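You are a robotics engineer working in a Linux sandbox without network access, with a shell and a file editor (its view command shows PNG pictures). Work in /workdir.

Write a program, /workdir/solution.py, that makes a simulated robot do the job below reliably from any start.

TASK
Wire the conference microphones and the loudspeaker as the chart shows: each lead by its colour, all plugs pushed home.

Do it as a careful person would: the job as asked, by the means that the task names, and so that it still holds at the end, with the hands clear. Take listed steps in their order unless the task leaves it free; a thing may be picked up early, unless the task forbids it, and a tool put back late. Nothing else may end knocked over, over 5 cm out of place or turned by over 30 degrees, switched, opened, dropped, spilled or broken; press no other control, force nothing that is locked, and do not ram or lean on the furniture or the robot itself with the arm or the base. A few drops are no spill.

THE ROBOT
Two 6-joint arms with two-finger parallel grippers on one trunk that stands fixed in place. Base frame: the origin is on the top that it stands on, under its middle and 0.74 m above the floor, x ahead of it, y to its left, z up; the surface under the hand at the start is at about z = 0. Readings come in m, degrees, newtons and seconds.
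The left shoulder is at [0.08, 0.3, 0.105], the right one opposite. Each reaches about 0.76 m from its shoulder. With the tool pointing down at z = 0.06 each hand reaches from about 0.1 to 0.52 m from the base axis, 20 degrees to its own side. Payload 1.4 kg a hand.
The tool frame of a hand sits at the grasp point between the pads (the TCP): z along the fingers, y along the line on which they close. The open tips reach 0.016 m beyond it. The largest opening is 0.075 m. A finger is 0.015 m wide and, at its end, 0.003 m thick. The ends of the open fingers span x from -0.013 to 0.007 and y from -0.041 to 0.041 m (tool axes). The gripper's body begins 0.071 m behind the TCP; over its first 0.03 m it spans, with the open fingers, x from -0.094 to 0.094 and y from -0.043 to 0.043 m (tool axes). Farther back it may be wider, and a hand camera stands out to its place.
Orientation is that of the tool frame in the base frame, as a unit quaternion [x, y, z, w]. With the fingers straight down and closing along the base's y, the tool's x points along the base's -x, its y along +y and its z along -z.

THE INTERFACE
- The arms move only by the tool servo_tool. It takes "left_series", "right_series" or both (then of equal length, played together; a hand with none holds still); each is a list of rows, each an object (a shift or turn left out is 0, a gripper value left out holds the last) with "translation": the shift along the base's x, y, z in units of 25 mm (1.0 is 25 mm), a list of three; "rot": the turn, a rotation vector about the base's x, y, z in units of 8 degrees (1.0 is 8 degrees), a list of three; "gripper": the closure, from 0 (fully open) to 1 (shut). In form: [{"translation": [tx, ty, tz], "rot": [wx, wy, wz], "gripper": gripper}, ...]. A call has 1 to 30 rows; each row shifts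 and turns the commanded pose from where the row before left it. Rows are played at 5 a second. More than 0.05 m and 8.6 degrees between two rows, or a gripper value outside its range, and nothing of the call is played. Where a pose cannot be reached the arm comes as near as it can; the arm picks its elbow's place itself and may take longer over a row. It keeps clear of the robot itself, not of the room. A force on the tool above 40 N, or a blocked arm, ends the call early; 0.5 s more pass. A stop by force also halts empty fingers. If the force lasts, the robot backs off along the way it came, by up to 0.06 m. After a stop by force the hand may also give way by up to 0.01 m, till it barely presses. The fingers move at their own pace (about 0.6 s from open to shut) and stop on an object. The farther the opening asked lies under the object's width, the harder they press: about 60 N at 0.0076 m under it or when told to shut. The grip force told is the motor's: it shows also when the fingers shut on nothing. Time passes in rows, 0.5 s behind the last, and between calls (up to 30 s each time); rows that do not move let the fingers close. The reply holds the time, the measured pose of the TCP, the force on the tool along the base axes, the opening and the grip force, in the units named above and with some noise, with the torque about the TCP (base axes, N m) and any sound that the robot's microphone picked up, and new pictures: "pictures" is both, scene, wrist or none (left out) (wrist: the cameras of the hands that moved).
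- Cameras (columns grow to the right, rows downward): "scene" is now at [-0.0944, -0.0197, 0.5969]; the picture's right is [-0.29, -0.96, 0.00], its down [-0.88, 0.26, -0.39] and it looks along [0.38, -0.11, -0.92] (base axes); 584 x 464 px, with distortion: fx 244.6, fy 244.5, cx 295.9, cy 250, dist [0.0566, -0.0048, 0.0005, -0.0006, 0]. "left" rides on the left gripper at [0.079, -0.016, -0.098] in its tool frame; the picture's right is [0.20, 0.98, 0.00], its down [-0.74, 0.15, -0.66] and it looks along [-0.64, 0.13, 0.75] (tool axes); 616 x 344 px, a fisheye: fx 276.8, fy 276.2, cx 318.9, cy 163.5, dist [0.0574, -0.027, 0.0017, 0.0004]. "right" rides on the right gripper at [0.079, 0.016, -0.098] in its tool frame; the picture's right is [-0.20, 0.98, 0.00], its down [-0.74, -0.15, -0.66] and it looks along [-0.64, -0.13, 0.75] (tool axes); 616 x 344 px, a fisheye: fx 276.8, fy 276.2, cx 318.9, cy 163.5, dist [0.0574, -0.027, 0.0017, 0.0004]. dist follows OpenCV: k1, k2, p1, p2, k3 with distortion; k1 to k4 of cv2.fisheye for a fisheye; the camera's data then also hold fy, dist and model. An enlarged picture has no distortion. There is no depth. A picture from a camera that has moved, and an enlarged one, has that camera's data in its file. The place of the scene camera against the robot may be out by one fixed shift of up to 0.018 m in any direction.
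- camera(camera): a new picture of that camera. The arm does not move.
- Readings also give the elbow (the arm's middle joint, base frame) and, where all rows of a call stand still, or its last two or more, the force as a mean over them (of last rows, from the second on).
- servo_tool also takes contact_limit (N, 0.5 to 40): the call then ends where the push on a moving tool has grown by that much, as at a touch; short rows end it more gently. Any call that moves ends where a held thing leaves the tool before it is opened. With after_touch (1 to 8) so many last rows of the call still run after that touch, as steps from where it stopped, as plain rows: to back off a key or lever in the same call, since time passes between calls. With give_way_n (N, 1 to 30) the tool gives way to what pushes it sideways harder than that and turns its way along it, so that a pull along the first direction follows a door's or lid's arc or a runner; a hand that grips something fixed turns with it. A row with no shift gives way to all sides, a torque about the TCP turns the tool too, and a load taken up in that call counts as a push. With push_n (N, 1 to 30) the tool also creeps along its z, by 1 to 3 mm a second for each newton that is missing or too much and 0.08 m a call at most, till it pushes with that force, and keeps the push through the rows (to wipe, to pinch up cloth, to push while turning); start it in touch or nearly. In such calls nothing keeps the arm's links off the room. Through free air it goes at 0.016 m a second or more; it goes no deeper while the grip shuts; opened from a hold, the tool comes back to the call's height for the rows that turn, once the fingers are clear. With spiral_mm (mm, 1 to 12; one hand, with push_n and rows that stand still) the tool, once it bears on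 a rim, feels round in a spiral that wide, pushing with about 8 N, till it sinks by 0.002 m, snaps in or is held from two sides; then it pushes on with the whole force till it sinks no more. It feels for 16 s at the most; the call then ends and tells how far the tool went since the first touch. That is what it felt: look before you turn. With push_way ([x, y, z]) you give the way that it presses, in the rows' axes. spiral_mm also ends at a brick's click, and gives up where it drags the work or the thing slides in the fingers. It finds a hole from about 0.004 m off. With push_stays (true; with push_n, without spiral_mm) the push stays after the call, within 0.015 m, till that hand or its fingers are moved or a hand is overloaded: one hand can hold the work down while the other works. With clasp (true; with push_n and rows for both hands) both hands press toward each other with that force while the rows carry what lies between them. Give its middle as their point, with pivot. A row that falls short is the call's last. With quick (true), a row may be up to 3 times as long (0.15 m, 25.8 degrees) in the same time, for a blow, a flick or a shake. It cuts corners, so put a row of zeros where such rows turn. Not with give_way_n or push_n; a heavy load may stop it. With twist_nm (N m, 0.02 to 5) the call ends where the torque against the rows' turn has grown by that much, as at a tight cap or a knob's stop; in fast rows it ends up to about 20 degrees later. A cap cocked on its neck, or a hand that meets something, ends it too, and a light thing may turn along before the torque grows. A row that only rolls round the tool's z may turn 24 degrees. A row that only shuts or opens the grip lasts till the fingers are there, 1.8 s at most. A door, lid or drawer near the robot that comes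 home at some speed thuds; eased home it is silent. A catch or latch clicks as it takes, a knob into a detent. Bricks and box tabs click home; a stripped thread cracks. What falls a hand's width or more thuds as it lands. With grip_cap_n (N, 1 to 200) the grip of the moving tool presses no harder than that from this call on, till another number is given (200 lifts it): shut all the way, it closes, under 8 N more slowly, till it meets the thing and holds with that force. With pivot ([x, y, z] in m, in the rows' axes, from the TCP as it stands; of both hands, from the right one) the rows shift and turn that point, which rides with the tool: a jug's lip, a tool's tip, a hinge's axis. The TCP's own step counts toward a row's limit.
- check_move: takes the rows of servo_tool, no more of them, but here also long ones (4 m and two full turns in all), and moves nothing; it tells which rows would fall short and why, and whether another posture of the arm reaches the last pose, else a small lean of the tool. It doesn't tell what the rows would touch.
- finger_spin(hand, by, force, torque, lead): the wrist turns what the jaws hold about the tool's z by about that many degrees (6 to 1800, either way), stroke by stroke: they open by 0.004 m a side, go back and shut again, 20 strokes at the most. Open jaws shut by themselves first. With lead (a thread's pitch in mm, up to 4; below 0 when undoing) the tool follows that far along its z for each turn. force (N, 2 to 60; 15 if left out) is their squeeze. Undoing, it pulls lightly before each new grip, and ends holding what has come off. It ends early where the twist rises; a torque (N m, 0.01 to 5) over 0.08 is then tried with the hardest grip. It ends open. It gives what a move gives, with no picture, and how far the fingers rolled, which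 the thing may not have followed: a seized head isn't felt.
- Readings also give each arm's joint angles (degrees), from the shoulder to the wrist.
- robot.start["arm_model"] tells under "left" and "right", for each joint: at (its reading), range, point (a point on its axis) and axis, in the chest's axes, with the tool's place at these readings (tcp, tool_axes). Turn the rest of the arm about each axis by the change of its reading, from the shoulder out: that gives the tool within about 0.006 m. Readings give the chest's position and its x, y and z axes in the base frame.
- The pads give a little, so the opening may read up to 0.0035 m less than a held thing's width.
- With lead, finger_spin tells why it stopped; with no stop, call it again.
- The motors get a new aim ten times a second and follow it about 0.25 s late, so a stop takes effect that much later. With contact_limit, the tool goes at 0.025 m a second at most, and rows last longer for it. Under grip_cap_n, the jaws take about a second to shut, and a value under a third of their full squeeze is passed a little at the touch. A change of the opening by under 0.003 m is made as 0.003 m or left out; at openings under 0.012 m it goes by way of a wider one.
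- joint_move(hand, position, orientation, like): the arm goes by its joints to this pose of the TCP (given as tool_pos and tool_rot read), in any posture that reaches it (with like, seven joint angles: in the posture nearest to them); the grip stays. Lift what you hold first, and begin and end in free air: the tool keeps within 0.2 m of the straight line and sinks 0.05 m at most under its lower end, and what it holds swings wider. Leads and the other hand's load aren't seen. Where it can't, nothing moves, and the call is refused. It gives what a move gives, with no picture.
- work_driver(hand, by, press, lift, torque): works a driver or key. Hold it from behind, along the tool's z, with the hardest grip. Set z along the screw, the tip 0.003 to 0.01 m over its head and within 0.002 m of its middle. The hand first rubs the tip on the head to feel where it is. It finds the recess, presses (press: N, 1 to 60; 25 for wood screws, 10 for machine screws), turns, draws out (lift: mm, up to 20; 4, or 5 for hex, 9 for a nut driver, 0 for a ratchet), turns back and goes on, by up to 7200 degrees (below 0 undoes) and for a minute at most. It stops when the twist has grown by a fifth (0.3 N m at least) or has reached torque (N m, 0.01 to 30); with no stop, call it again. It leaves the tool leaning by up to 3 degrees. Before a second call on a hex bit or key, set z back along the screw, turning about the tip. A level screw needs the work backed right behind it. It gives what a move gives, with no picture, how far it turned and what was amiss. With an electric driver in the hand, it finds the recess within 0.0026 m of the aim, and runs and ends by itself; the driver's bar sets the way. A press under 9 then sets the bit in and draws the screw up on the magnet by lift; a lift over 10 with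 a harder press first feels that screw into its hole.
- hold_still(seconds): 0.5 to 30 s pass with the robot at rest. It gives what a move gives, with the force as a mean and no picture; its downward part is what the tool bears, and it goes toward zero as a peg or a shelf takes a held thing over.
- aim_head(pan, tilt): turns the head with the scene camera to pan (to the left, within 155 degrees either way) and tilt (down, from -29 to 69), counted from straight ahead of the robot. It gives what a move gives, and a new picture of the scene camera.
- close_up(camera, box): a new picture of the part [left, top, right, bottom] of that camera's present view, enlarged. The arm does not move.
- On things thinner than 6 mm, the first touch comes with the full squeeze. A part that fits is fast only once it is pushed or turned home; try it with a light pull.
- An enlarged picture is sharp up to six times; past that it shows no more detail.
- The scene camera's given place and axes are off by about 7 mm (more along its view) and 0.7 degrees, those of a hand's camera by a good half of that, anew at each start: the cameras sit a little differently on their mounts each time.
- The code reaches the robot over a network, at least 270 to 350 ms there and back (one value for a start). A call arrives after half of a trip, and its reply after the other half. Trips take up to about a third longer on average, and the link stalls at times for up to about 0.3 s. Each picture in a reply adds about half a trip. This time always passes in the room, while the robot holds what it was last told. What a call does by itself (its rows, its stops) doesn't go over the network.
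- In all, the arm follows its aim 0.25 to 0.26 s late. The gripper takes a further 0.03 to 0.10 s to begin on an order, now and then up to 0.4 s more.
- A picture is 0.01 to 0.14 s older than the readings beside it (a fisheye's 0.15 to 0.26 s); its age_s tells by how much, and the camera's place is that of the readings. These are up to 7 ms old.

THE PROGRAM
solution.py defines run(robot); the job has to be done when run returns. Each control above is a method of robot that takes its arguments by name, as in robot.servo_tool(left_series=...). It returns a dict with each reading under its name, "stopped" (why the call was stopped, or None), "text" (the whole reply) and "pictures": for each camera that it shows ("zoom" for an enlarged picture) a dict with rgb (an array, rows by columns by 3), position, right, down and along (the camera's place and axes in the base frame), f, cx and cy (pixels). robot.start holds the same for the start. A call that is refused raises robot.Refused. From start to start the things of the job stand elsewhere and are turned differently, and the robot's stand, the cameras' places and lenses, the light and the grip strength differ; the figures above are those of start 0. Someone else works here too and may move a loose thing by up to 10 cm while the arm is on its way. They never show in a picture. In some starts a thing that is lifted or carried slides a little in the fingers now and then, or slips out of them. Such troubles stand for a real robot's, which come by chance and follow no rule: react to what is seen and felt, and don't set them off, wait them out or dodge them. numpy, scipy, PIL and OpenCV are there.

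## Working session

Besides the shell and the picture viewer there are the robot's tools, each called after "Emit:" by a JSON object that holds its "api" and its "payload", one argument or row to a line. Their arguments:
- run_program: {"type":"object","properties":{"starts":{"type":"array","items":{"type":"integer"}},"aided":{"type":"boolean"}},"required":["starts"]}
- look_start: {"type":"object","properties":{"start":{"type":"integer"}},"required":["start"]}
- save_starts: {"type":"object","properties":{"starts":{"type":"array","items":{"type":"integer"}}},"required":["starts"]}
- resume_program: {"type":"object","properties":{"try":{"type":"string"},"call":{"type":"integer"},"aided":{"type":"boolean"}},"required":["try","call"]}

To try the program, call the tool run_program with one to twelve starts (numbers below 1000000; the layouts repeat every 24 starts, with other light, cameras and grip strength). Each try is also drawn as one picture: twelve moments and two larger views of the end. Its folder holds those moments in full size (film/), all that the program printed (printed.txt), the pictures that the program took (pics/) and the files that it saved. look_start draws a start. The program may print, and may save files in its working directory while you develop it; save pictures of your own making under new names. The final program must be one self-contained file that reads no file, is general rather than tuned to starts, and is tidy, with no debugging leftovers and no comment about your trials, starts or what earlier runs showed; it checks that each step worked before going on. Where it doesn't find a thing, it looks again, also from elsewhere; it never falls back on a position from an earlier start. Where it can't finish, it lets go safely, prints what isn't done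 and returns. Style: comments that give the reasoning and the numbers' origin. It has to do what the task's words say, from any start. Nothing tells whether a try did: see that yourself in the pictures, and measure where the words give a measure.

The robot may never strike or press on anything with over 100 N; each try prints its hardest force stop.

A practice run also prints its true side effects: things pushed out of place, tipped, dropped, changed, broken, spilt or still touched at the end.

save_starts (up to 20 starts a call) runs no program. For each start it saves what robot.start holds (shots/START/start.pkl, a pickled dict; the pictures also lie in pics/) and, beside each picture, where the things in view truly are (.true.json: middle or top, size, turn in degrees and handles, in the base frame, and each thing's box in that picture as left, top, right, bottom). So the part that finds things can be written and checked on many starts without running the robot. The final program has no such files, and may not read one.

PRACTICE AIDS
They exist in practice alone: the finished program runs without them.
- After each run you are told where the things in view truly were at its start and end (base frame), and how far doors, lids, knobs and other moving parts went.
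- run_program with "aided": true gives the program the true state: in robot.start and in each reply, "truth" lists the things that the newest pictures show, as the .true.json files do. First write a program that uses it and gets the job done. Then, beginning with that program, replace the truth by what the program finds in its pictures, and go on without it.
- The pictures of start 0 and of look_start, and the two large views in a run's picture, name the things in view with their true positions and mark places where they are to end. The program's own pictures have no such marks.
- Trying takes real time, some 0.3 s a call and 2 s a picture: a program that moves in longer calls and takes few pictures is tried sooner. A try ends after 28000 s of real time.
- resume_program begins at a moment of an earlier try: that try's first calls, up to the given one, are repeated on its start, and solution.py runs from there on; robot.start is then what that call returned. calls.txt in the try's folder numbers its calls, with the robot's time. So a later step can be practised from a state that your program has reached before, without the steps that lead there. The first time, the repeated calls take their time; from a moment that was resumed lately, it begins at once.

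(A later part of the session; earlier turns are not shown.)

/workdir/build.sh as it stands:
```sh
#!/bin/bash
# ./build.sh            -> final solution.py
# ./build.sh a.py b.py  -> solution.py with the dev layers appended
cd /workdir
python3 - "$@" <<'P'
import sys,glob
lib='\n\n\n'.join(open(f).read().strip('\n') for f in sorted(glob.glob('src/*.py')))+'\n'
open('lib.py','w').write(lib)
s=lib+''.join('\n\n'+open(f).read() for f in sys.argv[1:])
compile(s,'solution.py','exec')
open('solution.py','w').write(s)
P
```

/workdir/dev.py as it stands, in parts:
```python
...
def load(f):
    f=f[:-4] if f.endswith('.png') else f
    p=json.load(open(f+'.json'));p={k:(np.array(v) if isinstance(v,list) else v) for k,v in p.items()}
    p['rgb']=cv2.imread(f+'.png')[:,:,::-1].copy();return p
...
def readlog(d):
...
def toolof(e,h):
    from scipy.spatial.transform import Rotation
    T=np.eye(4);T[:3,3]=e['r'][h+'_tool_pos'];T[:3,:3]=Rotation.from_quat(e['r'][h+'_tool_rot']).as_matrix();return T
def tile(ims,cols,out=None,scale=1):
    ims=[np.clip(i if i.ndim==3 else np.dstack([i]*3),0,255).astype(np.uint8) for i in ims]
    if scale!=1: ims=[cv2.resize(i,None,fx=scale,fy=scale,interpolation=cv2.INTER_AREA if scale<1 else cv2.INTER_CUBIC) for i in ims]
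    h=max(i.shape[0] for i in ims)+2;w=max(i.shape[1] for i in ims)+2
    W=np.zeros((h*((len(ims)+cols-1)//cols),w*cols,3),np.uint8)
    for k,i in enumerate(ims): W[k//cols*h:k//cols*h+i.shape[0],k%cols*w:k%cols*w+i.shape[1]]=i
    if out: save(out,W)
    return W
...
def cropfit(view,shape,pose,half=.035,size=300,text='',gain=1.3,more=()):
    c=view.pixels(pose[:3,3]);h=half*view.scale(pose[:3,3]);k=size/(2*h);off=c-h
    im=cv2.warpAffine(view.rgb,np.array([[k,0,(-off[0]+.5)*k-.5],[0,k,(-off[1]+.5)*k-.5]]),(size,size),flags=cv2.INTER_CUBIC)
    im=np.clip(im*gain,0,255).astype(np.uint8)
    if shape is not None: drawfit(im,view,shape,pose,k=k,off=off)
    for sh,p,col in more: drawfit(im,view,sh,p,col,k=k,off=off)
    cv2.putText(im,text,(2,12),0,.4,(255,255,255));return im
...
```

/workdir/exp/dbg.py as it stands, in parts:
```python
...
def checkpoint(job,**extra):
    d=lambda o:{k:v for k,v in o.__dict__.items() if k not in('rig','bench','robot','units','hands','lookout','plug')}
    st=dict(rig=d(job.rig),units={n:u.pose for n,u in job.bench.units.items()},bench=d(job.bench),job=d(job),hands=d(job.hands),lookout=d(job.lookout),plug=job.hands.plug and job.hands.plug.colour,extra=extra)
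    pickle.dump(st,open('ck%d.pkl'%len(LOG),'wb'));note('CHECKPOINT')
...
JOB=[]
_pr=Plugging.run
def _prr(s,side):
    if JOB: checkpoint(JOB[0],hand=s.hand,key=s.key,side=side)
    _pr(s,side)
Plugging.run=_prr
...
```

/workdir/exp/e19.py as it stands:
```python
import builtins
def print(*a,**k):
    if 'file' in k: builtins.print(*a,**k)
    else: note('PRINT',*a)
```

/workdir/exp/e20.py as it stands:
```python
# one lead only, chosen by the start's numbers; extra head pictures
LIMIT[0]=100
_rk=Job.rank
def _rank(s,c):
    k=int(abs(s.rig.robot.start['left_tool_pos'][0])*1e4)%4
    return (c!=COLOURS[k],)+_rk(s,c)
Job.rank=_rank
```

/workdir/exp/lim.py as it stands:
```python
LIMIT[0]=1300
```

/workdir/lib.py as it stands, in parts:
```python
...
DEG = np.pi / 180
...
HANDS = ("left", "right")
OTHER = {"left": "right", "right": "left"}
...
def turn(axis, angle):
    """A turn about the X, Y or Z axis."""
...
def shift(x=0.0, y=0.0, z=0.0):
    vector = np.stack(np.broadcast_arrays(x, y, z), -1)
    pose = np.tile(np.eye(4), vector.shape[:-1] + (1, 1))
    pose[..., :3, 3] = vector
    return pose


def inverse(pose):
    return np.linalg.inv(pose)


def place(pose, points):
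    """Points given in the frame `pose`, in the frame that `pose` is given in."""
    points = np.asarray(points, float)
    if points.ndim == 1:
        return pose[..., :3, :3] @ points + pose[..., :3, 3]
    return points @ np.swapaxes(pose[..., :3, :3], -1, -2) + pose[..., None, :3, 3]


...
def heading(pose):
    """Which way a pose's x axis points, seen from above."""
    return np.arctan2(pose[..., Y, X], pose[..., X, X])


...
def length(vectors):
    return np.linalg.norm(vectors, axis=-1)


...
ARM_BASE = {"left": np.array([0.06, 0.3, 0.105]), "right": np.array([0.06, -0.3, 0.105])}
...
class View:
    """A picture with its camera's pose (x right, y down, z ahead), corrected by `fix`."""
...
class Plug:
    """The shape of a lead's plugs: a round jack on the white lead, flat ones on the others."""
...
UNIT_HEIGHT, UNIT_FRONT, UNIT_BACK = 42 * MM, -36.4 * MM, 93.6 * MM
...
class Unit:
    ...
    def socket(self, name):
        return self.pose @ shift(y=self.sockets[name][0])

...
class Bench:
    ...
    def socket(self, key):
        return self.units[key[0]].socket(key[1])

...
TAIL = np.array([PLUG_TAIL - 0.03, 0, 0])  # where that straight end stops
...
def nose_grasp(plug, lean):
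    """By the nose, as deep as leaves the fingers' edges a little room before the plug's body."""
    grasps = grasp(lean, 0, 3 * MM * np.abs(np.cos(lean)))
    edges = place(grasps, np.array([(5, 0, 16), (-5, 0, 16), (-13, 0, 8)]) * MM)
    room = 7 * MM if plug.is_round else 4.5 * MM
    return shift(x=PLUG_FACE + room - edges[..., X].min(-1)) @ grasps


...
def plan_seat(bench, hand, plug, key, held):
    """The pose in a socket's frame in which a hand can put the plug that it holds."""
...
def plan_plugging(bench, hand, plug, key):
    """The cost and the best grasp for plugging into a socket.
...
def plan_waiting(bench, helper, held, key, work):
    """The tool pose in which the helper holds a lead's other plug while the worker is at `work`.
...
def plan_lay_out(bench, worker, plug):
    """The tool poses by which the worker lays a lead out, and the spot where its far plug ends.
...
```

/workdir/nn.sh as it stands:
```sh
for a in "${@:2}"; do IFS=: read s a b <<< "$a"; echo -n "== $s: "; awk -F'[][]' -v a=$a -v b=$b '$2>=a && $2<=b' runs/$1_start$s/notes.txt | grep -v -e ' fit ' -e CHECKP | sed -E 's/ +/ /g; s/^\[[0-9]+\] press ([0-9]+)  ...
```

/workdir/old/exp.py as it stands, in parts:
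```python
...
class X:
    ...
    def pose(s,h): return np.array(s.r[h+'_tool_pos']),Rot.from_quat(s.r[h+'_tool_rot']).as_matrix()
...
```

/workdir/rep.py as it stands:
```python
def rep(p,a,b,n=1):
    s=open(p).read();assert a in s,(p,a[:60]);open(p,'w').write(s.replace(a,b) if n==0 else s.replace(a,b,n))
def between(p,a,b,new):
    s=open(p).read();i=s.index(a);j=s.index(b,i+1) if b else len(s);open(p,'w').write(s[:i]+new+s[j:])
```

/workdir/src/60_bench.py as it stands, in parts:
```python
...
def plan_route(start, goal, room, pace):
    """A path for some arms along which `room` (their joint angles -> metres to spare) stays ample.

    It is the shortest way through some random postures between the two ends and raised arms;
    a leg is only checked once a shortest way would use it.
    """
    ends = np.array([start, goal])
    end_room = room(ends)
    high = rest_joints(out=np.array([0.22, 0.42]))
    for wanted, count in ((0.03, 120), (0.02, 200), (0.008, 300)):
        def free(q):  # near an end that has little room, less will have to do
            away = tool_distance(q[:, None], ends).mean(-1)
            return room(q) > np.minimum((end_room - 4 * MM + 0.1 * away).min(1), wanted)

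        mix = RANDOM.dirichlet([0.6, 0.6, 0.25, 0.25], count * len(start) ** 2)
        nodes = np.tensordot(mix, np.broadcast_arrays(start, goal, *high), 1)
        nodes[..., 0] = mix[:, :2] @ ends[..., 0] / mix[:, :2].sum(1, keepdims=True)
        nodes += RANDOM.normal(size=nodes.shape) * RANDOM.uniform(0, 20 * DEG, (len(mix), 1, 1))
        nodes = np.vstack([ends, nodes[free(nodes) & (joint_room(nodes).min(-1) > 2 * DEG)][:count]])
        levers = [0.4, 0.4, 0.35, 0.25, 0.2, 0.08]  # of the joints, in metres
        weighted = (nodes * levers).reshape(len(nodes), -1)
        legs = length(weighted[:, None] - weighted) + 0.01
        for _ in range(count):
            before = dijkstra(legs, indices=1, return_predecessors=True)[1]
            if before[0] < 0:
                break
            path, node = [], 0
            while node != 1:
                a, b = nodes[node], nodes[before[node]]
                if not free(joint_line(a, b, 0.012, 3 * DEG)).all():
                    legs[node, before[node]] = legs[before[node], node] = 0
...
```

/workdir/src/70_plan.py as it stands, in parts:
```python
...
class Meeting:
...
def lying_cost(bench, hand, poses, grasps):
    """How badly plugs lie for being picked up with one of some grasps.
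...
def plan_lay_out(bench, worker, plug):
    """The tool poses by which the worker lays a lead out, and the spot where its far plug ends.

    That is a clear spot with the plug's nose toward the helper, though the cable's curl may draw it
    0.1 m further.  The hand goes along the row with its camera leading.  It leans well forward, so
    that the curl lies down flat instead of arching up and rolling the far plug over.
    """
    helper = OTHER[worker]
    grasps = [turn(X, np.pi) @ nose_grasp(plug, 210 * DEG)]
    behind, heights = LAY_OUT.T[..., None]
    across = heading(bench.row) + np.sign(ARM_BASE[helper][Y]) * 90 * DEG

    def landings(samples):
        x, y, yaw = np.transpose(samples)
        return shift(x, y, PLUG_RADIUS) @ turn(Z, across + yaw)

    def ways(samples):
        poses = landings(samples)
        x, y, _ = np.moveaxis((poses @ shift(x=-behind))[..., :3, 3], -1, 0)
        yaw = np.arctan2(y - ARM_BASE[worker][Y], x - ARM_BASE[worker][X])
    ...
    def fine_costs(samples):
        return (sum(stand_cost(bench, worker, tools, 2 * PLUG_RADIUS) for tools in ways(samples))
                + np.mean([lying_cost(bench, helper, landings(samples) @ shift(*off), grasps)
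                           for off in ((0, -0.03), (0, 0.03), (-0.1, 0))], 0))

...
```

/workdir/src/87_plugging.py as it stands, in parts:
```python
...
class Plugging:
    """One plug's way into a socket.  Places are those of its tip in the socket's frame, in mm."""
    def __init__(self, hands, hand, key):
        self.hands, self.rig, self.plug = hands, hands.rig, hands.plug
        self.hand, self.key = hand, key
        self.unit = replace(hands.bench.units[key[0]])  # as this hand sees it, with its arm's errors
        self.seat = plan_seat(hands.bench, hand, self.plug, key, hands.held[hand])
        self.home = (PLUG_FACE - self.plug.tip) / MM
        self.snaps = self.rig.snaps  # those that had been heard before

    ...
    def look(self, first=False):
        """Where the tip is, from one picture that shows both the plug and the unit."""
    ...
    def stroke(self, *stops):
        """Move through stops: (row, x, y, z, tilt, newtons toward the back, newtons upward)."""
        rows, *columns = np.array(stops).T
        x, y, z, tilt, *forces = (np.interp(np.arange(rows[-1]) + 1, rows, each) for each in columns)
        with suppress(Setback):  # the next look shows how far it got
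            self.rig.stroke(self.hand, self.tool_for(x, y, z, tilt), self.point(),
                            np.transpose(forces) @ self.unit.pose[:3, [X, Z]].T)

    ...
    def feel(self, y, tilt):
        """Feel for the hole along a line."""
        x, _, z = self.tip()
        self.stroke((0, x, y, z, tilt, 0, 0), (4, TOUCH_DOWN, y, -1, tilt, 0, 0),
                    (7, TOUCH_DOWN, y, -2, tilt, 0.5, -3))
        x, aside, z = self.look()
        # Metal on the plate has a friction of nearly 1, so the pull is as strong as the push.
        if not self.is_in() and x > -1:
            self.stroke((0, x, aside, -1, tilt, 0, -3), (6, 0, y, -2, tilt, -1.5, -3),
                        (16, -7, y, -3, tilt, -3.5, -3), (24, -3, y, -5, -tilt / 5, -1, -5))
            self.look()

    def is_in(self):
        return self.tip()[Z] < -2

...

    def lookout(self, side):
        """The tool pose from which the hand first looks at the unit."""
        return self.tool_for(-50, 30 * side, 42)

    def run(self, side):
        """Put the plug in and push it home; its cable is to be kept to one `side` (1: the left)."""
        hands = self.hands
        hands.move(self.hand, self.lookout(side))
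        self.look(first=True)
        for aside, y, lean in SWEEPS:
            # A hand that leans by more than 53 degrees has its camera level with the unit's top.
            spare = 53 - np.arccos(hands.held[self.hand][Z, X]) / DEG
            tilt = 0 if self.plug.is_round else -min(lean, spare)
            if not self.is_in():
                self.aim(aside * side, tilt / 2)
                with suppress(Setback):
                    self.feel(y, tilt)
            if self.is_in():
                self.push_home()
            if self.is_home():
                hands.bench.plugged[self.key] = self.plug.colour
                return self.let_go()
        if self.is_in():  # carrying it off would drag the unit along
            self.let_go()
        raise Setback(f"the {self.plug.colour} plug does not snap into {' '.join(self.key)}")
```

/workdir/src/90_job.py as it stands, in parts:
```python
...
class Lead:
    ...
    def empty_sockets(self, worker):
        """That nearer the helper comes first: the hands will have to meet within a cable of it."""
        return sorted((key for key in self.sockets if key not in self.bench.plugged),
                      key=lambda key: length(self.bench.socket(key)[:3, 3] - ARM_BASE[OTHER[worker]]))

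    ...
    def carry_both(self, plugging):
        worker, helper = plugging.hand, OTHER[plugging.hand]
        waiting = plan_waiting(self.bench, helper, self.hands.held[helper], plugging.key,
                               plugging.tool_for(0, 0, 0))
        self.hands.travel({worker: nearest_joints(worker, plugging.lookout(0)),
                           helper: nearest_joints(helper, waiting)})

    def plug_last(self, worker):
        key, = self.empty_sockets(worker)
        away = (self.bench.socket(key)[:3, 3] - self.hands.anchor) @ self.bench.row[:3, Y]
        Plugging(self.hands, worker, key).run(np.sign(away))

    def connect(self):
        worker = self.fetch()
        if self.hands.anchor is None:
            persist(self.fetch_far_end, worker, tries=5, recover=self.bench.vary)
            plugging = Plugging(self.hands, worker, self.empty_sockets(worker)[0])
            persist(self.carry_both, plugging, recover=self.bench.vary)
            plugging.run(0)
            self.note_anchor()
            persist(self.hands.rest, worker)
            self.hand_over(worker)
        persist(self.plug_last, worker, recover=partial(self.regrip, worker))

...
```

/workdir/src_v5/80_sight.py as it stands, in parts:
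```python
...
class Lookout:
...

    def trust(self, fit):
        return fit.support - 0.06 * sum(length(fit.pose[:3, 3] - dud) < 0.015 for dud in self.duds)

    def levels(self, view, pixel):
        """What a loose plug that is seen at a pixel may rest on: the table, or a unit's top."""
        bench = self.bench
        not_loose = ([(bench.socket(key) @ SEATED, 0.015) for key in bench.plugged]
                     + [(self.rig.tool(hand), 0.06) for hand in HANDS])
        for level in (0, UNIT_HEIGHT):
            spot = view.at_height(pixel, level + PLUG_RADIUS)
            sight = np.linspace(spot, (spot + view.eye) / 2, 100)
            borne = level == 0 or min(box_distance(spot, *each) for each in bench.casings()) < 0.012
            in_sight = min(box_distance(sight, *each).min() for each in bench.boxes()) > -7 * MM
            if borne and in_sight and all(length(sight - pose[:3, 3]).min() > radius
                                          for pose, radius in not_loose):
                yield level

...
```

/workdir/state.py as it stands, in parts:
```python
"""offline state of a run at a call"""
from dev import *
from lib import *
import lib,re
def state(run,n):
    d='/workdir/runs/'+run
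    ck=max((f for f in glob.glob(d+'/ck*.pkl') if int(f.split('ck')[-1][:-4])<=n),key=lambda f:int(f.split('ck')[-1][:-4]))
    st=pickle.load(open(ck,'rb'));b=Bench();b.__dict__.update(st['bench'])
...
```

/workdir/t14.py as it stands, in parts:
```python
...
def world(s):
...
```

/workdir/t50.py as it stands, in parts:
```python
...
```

View /workdir/v/a.png

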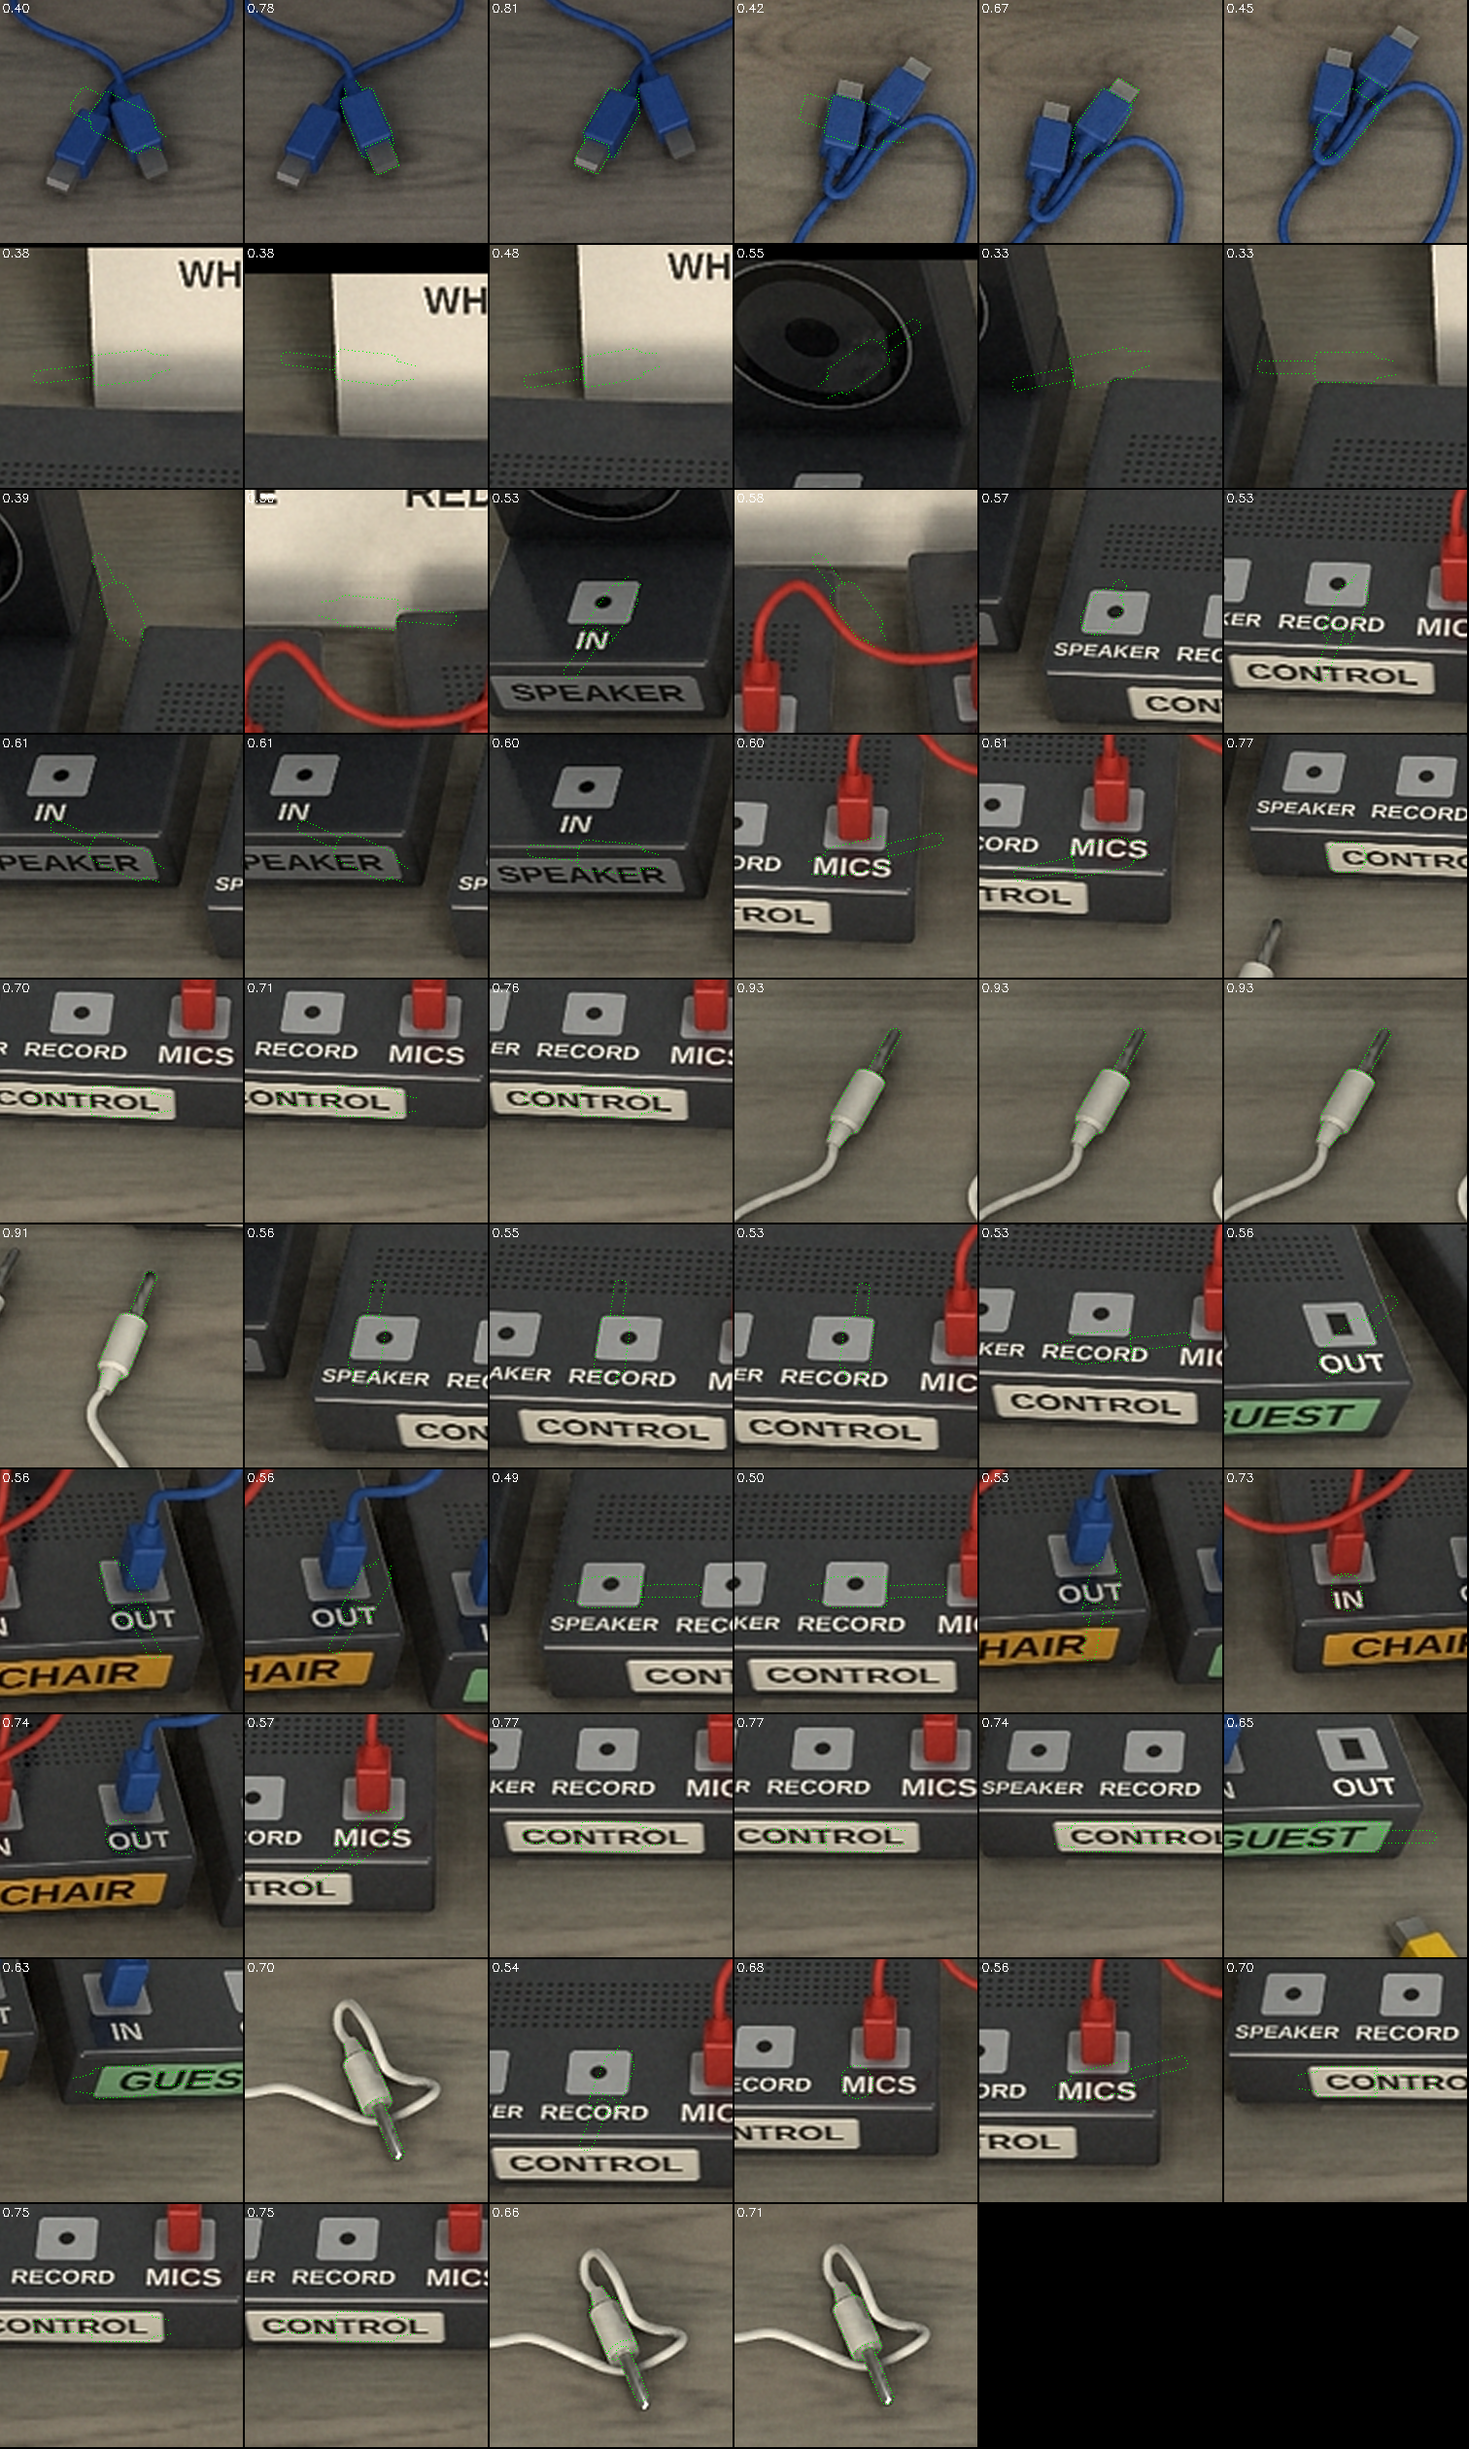

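```bash
cd /workdir && cat > p.py <<'EOF'
from rep import *
rep('src/60_bench.py','''    for wanted, count in ((0.03, 120), (0.02, 200), (0.008, 300)):''','''    for wanted, count, power in ((0.03, 120, 1), (0.02, 200, 1.4), (0.008, 400, 2)):''')
rep('src/60_bench.py','''        legs = length(weighted[:, None] - weighted) + 0.01
''','''        legs = length(weighted[:, None] - weighted) ** power + 0.01  # short legs are oftener free
''')
between('src/80_sight.py','    def trust','    def levels','''    def trust(self, fit):
        """Less on top of the units, where lettering and socket plates can pass for a white plug."""
        return (fit.support - 0.12 * (fit.pose[Z, 3] > UNIT_HEIGHT)
                - 0.06 * sum(length(fit.pose[:3, 3] - dud) < 0.015 for dud in self.duds))

''')
EOF
python3 p.py; ./build.sh; time python3 t57.py | tail -3; cat t44.py | head -30
```

```text
480 102 34 [27  7  5  6  7 17 24]
800 194 71 [50 18  8  9 26 33 25]
ok 55
from t14 import *
np.set_printoptions(precision=0)
for s in map(int,sys.argv[1:]):
    b,PL=world(s);b.clutter=np.array([[5,5,0.]]);pl=Plug('red')
    for w in HANDS:
        T,spot=plan_lay_out(b,w,pl);top=joints_for(w,T[0])
        m=plan_meeting(b,pl,w,plugging_grasp(39*DEG),nose_grasp(pl,-90*DEG),None,np.r_[.3,0,0]);q=joints_for(w,m.pose@m.grasps[w])
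        A,B=plan_turn_about(b,w,q,top);Q=np.linspace(A,B,15)
        print(s,w,q/DEG,A/DEG,top/DEG,'room %.0f foot %.0f other %.0f'%(b.clearance(arm_balls(w,Q,.02)).min()*1e3,foot_clearance(w,tool_pose(w,Q)).min()*1e3,ball_clearance(arm_balls(w,Q,.02),arm_balls(OTHER[w],rest_joints(),.07)).min()*1e3))
real	0m2.812s
user	0m2.890s
sys	0m0.120s
```

```bash
cd /workdir && ./nn.sh 037 120:555:582 121:300:326 123:430:458 127:365:392 129:311:325 | sed 's/axis//g; s/tip//g'; python3 - <<'EOF'
import sys;sys.path.insert(0,'/workdir')
from dev import *
import lib
ims=[]
for s,n in((120,565),(121,309),(123,440),(127,374)):
    e=[e for e in readlog('/workdir/runs/037_start%d'%s) if e['name']=='close_up' and e['n']<=n][-1];v=lib.View(load(e['file']))
    ims.append(cropfit(v,None,toolof(e,'left')@lib.shift(.02,0,.04),.04,300,'%d:%d'%(s,e['n'])))
tile(ims,4,'/workdir/v/a.png')
EOF
```

```text
== 120: [555] run t=1227 [556]  [-61.2 0. 39.5]  [-1.7 -3.7] [559]  [6.1 -6.3 9.2]  [-1.1 -0.8] [561]  [5.9 -0.4 1.1]  [-0.8 -0. ] [563]  [6.4 -0.5 1. ]  [0. 0.3] [565]  [2.4 0.1 0.9]  [-1.8 -0.3] [569]  [2.2 0.2 6.6]  [-0.8 -0.1] [569] NOT HOME ('CONTROL', 'SPEAKER') t=1258 [572]  [7.8 -1.6 11.4]  [0.8 -0.4] [574]  [8.7 2.3 3.9]  [-0.1 0. ] [576]  [5.1 1.4 1.1]  [-0.5 0.4] [578]  [6. -0. 0.6]  [-0.2 0.1] [580]  [-2.3 -0.3 -8. ]  [-0. -0.1] [582] EXTRA None {'heard': 'snap'} p20:57.9 
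== 121: [300] travel_together 12 rows [301] run t=588 [302]  [-56.5 1. 36.8]  [-2.3 -1. ] [305]  [5.9 -1.1 10.5]  [-0.5 0. ] [307]  [8. -0.9 0.8]  [0.3 -0. ] [309]  [6.3 -0.8 0.8]  [1.8 -0.4] [313]  [6. -3.8 14.5]  [0.3 -0.5] [313] NOT HOME ('CONTROL', 'SPEAKER') t=614 [316]  [6.8 -0. 11.4]  [0.4 0. ] [318]  [5.8 0.6 0.9]  [-0.1 0.2] [320]  [-0.8 -0.2 -8.8]  [0.3 -0.1] p20:68.6 [323] EXTRA None {'heard': 'snap'} p20:63.6 [324] HOME ('CONTROL', 'SPEAKER') t=638 [324] let_go left t=638 
== 123: [430] take right nose 4.7 [-24.6 0.1 29. ] lean -150 [431] travel_together 14 rows [432] run t=1009 [433]  [-53.7 0.8 38.3]  [-0.9 3.2] [436]  [5. -1. 9.1]  [-0.4 -0.2] [438]  [6. -0.3 0.7]  [0.1 -0. ] [440]  [5.1 -0.4 0.9]  [1.6 0.2] [444]  [5.2 1.8 13.2]  [-0.2 0.3] [444] NOT HOME ('CONTROL', 'SPEAKER') t=1037 [447]  [6. -0.1 11.5]  [0. -0.] [449]  [5. 0.2 0.9]  [0.3 0. ] [451]  [-1.2 -0.3 -9.3]  [0.1 0.4] [453] EXTRA None {'heard': 'snap'} p20:62.5 [454] HOME ('CONTROL', 'SPEAKER') t=1060 [454] let_go left t=1060 [457] pass_to left body t=1068 
== 127: [365] travel_together 12 rows [366] run t=859 [367]  [-55.5 -2.7 41.4]  [0.1 -0.6] [370]  [6.7 -1.2 10.5]  [-0.4 -0.1] [372]  [11.1 -2. 0.1]  [1. -0.4] [374]  [5.4 -1. 0.4]  [1.5 -0.3] [378]  [4.3 -1.1 12.3]  [-0.1 -0. ] [378] NOT HOME ('CONTROL', 'SPEAKER') t=886 [381]  [5.6 -2.3 9.8]  [0.2 -0. ] [383]  [6.8 -0.2 6. ]  [-0. -0.] [385]  [5.5 0.3 0.4]  [-0.1 0.1] [387]  [-0.2 -0.2 -9. ]  [0.2 -0.3] p20:64.2 p20:61.4 p20:61.0 [392] EXTRA None {'heard': 'snap'} p20:60.0 
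== 129: [313]  [8.5 -1.7 10.3]  [-0.3 -0.2] [315]  [7.7 -0.9 2.4]  [-0.2 0. ] [317]  [8.3 0.9 0.5]  [0.2 0.3] [319]  [-1.1 -0.2 -8.3]  [0.4 0.2] [321] EXTRA None {'heard': 'snap'} p20:65.8 [322] HOME ('CONTROL', 'SPEAKER') t=725 [322] let_go left t=725 [325] pass_to left body t=733 
```

View /workdir/v/a.png

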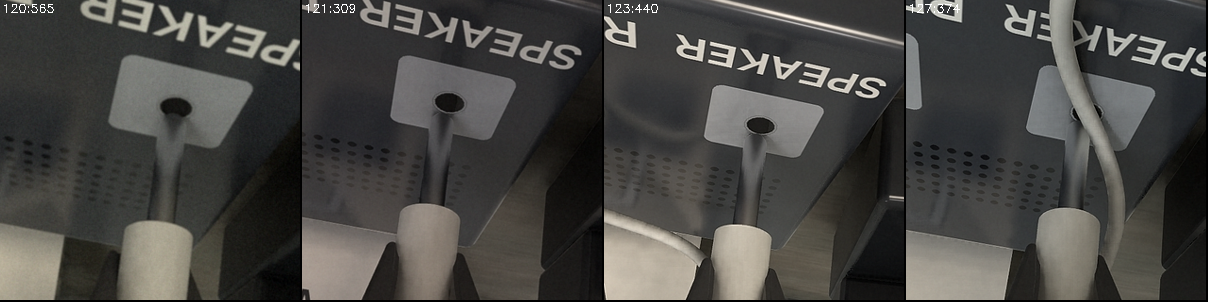

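```bash
cd /workdir && cat > p.py <<'EOF'
from rep import *
between('src/87_plugging.py','''        # Metal on the plate has''','''    def is_in''','''        # Metal on the plate has a friction of nearly 1, so the pull is stronger than the push.
        for pull, push in ((3.5, 3), (5, 1.5)):
            if not self.is_in() and x > -1:
                self.stroke((0, x, aside, -1, tilt, 0, -push), (6, 0, y, -2, tilt, 2 - pull, -push),
                            (16, -7, y, -3, tilt, -pull, -push), (24, -3, y, -5, -tilt / 5, -1, -5))
                x, aside, z = self.look()

''')
rep('src/87_plugging.py','''        self.snaps = self.rig.snaps  # those''','''        far_end = ARM_BASE[OTHER[hand]] if hands.anchor is None else hands.anchor
        self.side = -np.sign(place(inverse(hands.bench.socket(key)), far_end)[Y])  # free of cable
        self.snaps = self.rig.snaps  # those''')
rep('src/87_plugging.py','''    def lookout(self, side):''','''    def lookout(self):''')
rep('src/87_plugging.py','''30 * side, 42''','''30 * self.side, 42''')
rep('src/87_plugging.py','''    def run(self, side):
        """Put the plug in and push it home; its cable is to be kept to one `side` (1: the left)."""''','''    def run(self):
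        """Put the plug in, push it home and let go of it."""''')
rep('src/87_plugging.py','''self.lookout(side)''','''self.lookout()''')
rep('src/87_plugging.py','''aside * side,''','''aside * self.side,''')
rep('src/90_job.py','''plugging.lookout(0)''','''plugging.lookout()''')
rep('src/90_job.py','''plugging.run(0)''','''plugging.run()''')
between('src/90_job.py','''        key, = self.empty''','''    def connect''','''        Plugging(self.hands, worker, *self.empty_sockets(worker)).run()

''')
rep('exp/dbg.py','''def _prr(s,side):
    if JOB: checkpoint(JOB[0],hand=s.hand,key=s.key,side=side)
    _pr(s,side)''','''def _prr(s):
    if JOB: checkpoint(JOB[0],hand=s.hand,key=s.key)
    _pr(s)''')
EOF
python3 p.py; ./build.sh; cat > t59.py <<'EOF'
from t14 import *
np.set_printoptions(precision=0)
W={'white':[('SPEAKER','IN'),('CONTROL','SPEAKER')],'red':[('CONTROL','MICS'),('CHAIR','IN')],'blue':[('CHAIR','OUT'),('GUEST','IN')],'yellow':[('GUEST','OUT'),('CLERK','IN')]}
for s in map(int,sys.argv[1:]):
    b,PL=world(s);b.clutter=np.array([[5,5,0.]])
    for c,K in W.items():
        pl=Plug(c);cs={h:sum(plan_plugging(b,h,pl,k)[0] for k in K) for h in HANDS};w=min(cs,key=cs.get);h=OTHER[w]
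        K=sorted(K,key=lambda k:length(b.socket(k)[:3,3]-ARM_BASE[h]));g=plan_plugging(b,w,pl,K[0])[1]
        work=b.socket(K[0])@plan_seat(b,w,pl,K[0],inverse(g))@g;held=inverse(turn(X,np.pi)@nose_grasp(pl,210*DEG))
        try: T=plan_waiting(b,h,held,K[0],work);t=place(inverse(b.socket(K[0]))@T@held,TAIL)*1e3
        except Setback as e: t=e
        print(s,c,w,np.array(list(cs.values())),K[0],'base y',place(inverse(b.socket(K[0])),ARM_BASE[h])[1].round(2),'tail',t,'spot',plan_lay_out(b,w,pl)[1]*1e3)
EOF
python3 t59.py 0 3 20 23
```

```text
0 white left [ 5. inf] ('CONTROL', 'SPEAKER') base y -0.46 tail [-78. -58.  31.] spot [245. -42.   8.]
0 red left [6. 6.] ('CHAIR', 'IN') base y -0.23 tail [-84. -55.  27.] spot [244. -44.   8.]
0 blue right [inf  8.] ('CHAIR', 'OUT') base y 0.44 tail [-75.  83.  29.] spot [244.  44.   8.]
0 yellow right [inf  8.] ('GUEST', 'OUT') base y 0.59 tail [-76.  83.  26.] spot [245.  43.   8.]
3 white left [ 5. inf] ('CONTROL', 'SPEAKER') base y -0.44 tail [-89. -50.  35.] spot [256. 128.   8.]
3 red left [6. 6.] ('CHAIR', 'IN') base y -0.24 tail [-86. -60.  28.] spot [249. -43.   8.]
3 blue right [inf  8.] ('CHAIR', 'OUT') base y 0.43 tail [-74.  89.  29.] spot [248.  43.   8.]
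3 yellow right [inf  8.] ('GUEST', 'OUT') base y 0.58 tail [-74.  79.  31.] spot [253.  42.   8.]
20 white left [ 9. inf] ('CONTROL', 'SPEAKER') base y -0.76 tail [-81. -44.  28.] spot [221. 145.   8.]
20 red left [ 6. inf] ('CHAIR', 'IN') base y -0.56 tail [-78. -78.  31.] spot [220. 145.   8.]
20 blue left [ 8. inf] ('GUEST', 'IN') base y -0.41 tail [-80. -81.  34.] spot [221. 146.   8.]
20 yellow left [ 8. inf] ('CLERK', 'IN') base y -0.27 tail [-81. -73.  37.] spot [220. 145.   8.]
23 white left [ 8. inf] ('CONTROL', 'SPEAKER') base y -0.76 tail [-81. -46.  28.] spot [208. 148.   8.]
23 red left [ 6. inf] ('CHAIR', 'IN') base y -0.56 tail [-82. -79.  31.] spot [205. 145.   8.]
23 blue left [ 8. inf] ('GUEST', 'IN') base y -0.41 tail [-85. -77.  33.] spot [206. 146.   8.]
23 yellow left [ 8. inf] ('CLERK', 'IN') base y -0.26 tail [-67. -96.  33.] spot [207. 146.   8.]
```

```bash
cd /workdir && echo 'LIMIT[0]=1500' > exp/lim.py && ./build.sh exp/dbg.py exp/e19.py exp/e20.py
```

```text
(no output)
```

Emit:
{"api": "run_program", "payload": {
  "starts": [146,149]
}}

```text
start 146: the program ran to its end; ended at 368 s after 167 calls; force stops 0; side effects: none; picture: runs/040_start146/film.png
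truly, at the start (base frame, m): white lead middle [0.197, 0.165, 0.004]; white plug middle [0.26, 0.239, 0.008], turned -62.0 degrees; white plug middle [0.295, 0.177, 0.007], turned -62.0 degrees; red lead middle [0.208, 0.093, 0.005]; red plug middle [0.303, 0.108, 0.008], turned -103.0 degrees; red plug middle [0.287, 0.038, 0.008], turned -103.0 degrees; blue lead middle [0.221, -0.103, 0.003]; blue plug middle [0.29, -0.036, 0.008], turned -68.0 degrees; blue plug middle [0.317, -0.103, 0.008], turned -68.0 degrees; yellow lead middle [0.247, -0.295, 0.003]; yellow plug middle [0.343, -0.308, 0.008], turned -120.0 degrees; yellow plug middle [0.307, -0.37, 0.008], turned -120.0 degrees; loudspeaker middle [0.459, 0.308, 0.076], turned -86.0 degrees; clerk microphone middle [0.485, -0.35, 0.115], turned -92.0 degrees; guest microphone middle [0.458, -0.197, 0.115], turned -84.0 degrees; control unit middle [0.46, 0.141, 0.021], turned -87.0 degrees
truly, at the end (base frame, m): white lead middle [0.227, 0.098, 0.003]; white plug middle [0.277, 0.228, 0.008], turned -32.0 degrees; white plug middle [0.337, 0.02, 0.008], turned -112.0 degrees; red lead middle [0.467, 0.012, 0.077]; red plug middle [0.433, 0.084, 0.055], turned -177.0 degrees; red plug middle [0.435, -0.016, 0.056], turned 0.0 degrees; blue lead middle [0.221, -0.102, 0.003]; blue plug middle [0.291, -0.036, 0.008], turned -68.0 degrees; blue plug middle [0.32, -0.106, 0.008], turned -71.0 degrees; yellow lead middle [0.247, -0.295, 0.003]; yellow plug middle [0.343, -0.308, 0.008], turned -120.0 degrees; yellow plug middle [0.307, -0.37, 0.008], turned -120.0 degrees; loudspeaker middle [0.459, 0.308, 0.076], turned -86.0 degrees; guest microphone middle [0.458, -0.197, 0.115], turned -84.0 degrees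; clerk microphone middle [0.485, -0.35, 0.115], turned -92.0 degrees; control unit middle [0.46, 0.141, 0.021], turned -87.0 degrees

start 149: the program ran to its end; ended at 319 s after 144 calls; force stops 0; side effects: none; picture: runs/040_start149/film.png
truly, at the start (base frame, m): white lead middle [0.224, 0.293, 0.003]; white plug middle [0.32, 0.313, 0.008], turned -100.0 degrees; white plug middle [0.308, 0.242, 0.008], turned -99.0 degrees; red lead middle [0.249, 0.106, 0.003]; red plug middle [0.344, 0.125, 0.008], turned -100.0 degrees; red plug middle [0.331, 0.054, 0.008], turned -100.0 degrees; blue lead middle [0.204, -0.133, 0.005]; blue plug middle [0.278, -0.071, 0.008], turned -73.0 degrees; blue plug middle [0.3, -0.141, 0.008], turned -73.0 degrees; yellow lead middle [0.247, -0.227, 0.003]; yellow plug middle [0.344, -0.23, 0.008], turned -114.0 degrees; yellow plug middle [0.314, -0.296, 0.008], turned -114.0 degrees; loudspeaker middle [0.484, 0.304, 0.076], turned -94.0 degrees; clerk microphone middle [0.456, -0.344, 0.115], turned -91.0 degrees; control unit middle [0.463, 0.13, 0.021], turned -90.0 degrees; guest microphone middle [0.463, -0.2, 0.115], turned -90.0 degrees
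truly, at the end (base frame, m): white lead middle [0.224, 0.293, 0.003]; white plug middle [0.32, 0.313, 0.008], turned -100.0 degrees; white plug middle [0.308, 0.242, 0.008], turned -99.0 degrees; red lead middle [0.249, 0.106, 0.003]; red plug middle [0.344, 0.125, 0.008], turned -100.0 degrees; red plug middle [0.331, 0.054, 0.008], turned -101.0 degrees; blue lead middle [0.203, -0.133, 0.003]; blue plug middle [0.278, -0.072, 0.008], turned -73.0 degrees; blue plug middle [0.3, -0.141, 0.008], turned -73.0 degrees; yellow lead middle [0.418, -0.283, 0.096]; yellow plug middle [0.428, -0.31, 0.055], turned -1.0 degrees; yellow plug middle [0.434, -0.234, 0.055], turned -180.0 degrees; loudspeaker middle [0.484, 0.304, 0.076], turned -94.0 degrees; clerk microphone middle [0.456, -0.344, 0.115], turned -91.0 degrees; guest microphone middle [0.463, -0.2, 0.115], turned -90.0 degrees; control unit middle [0.463, 0.13, 0.021], turned -90.0 degrees
```

```bash
cd /workdir; python3 summ.py 040; cat runs/040*/printed.txt | tail; python3 t50.py 040; grep -h RETRY runs/040*/notes.txt
```

```text
== 146 L2
   28:r Pl>>OOPrTIH>IH  [83] far red plug cannot be got at
   END 2 t=363
== 149 L5 28:y ok END 2 t=314
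146 83 r l W [248.3 250.6] B [212. -54.   8.] d 307 head -113 rel -16 dip 4 c inf inf
146 92 r l W [257.6 369.3] B [183.  73.   8.] d 306 head -117 rel -13 dip 2 c 0.0 0.0
149 75 y r W [ 237.4 -238.2] B [184. -23.   7.] d 222 head 107 rel 3 dip -1 c 0.0 0.0
```

```bash
cd /workdir && cat > p.py <<'EOF'
from rep import *
rep('src/70_plan.py','''    across = heading(bench.row) + np.sign(ARM_BASE[helper][Y]) * 90 * DEG
''','''    side = np.sign(ARM_BASE[helper][Y])
    across = heading(bench.row) + side * 90 * DEG
''')
rep('src/70_plan.py','''                + np.mean([lying_cost(bench, helper, landings(samples) @ shift(*off), grasps)
                           for off in ((0, -0.03), (0, 0.03), (-0.1, 0))], 0))''','''                + np.mean([lying_cost(bench, helper, landings(samples) @ shift(x, side * y), grasps)
                           for x, y in ((0.02, 0.05), (0, -0.02), (-0.07, 0.05))], 0))''')
rep('src/70_plan.py','''    That is a clear spot with the plug's nose toward the helper, though the cable's curl may draw it
    0.1 m further.  The hand goes''','''    That is a clear spot with the plug's nose toward the helper, give or take the 0.07 m by which the
    cable's curl draws it on and toward the robot.  The hand goes''')
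EOF
python3 p.py; ./build.sh; python3 t59.py 0 20 | sed 's/base.*spot//'; ./build.sh exp/dbg.py exp/e19.py exp/lim.py; uptime
```

```text
0 white left [ 5. inf] ('CONTROL', 'SPEAKER')  [248. 172.   8.]
0 red left [6. 6.] ('CHAIR', 'IN')  [248. 176.   8.]
0 blue right [inf  8.] ('CHAIR', 'OUT')  [ 248. -182.    8.]
0 yellow right [inf  8.] ('GUEST', 'OUT')  [ 248. -179.    8.]
20 white left [ 9. inf] ('CONTROL', 'SPEAKER')  [231. 145.   8.]
20 red left [ 6. inf] ('CHAIR', 'IN')  [228. 144.   8.]
20 blue left [ 8. inf] ('GUEST', 'IN')  [229. 144.   8.]
20 yellow left [ 8. inf] ('CLERK', 'IN')  [229. 145.   8.]
 11:21:15 up  9:46,  0 users,  load average: 0.32, 0.16, 0.15
```

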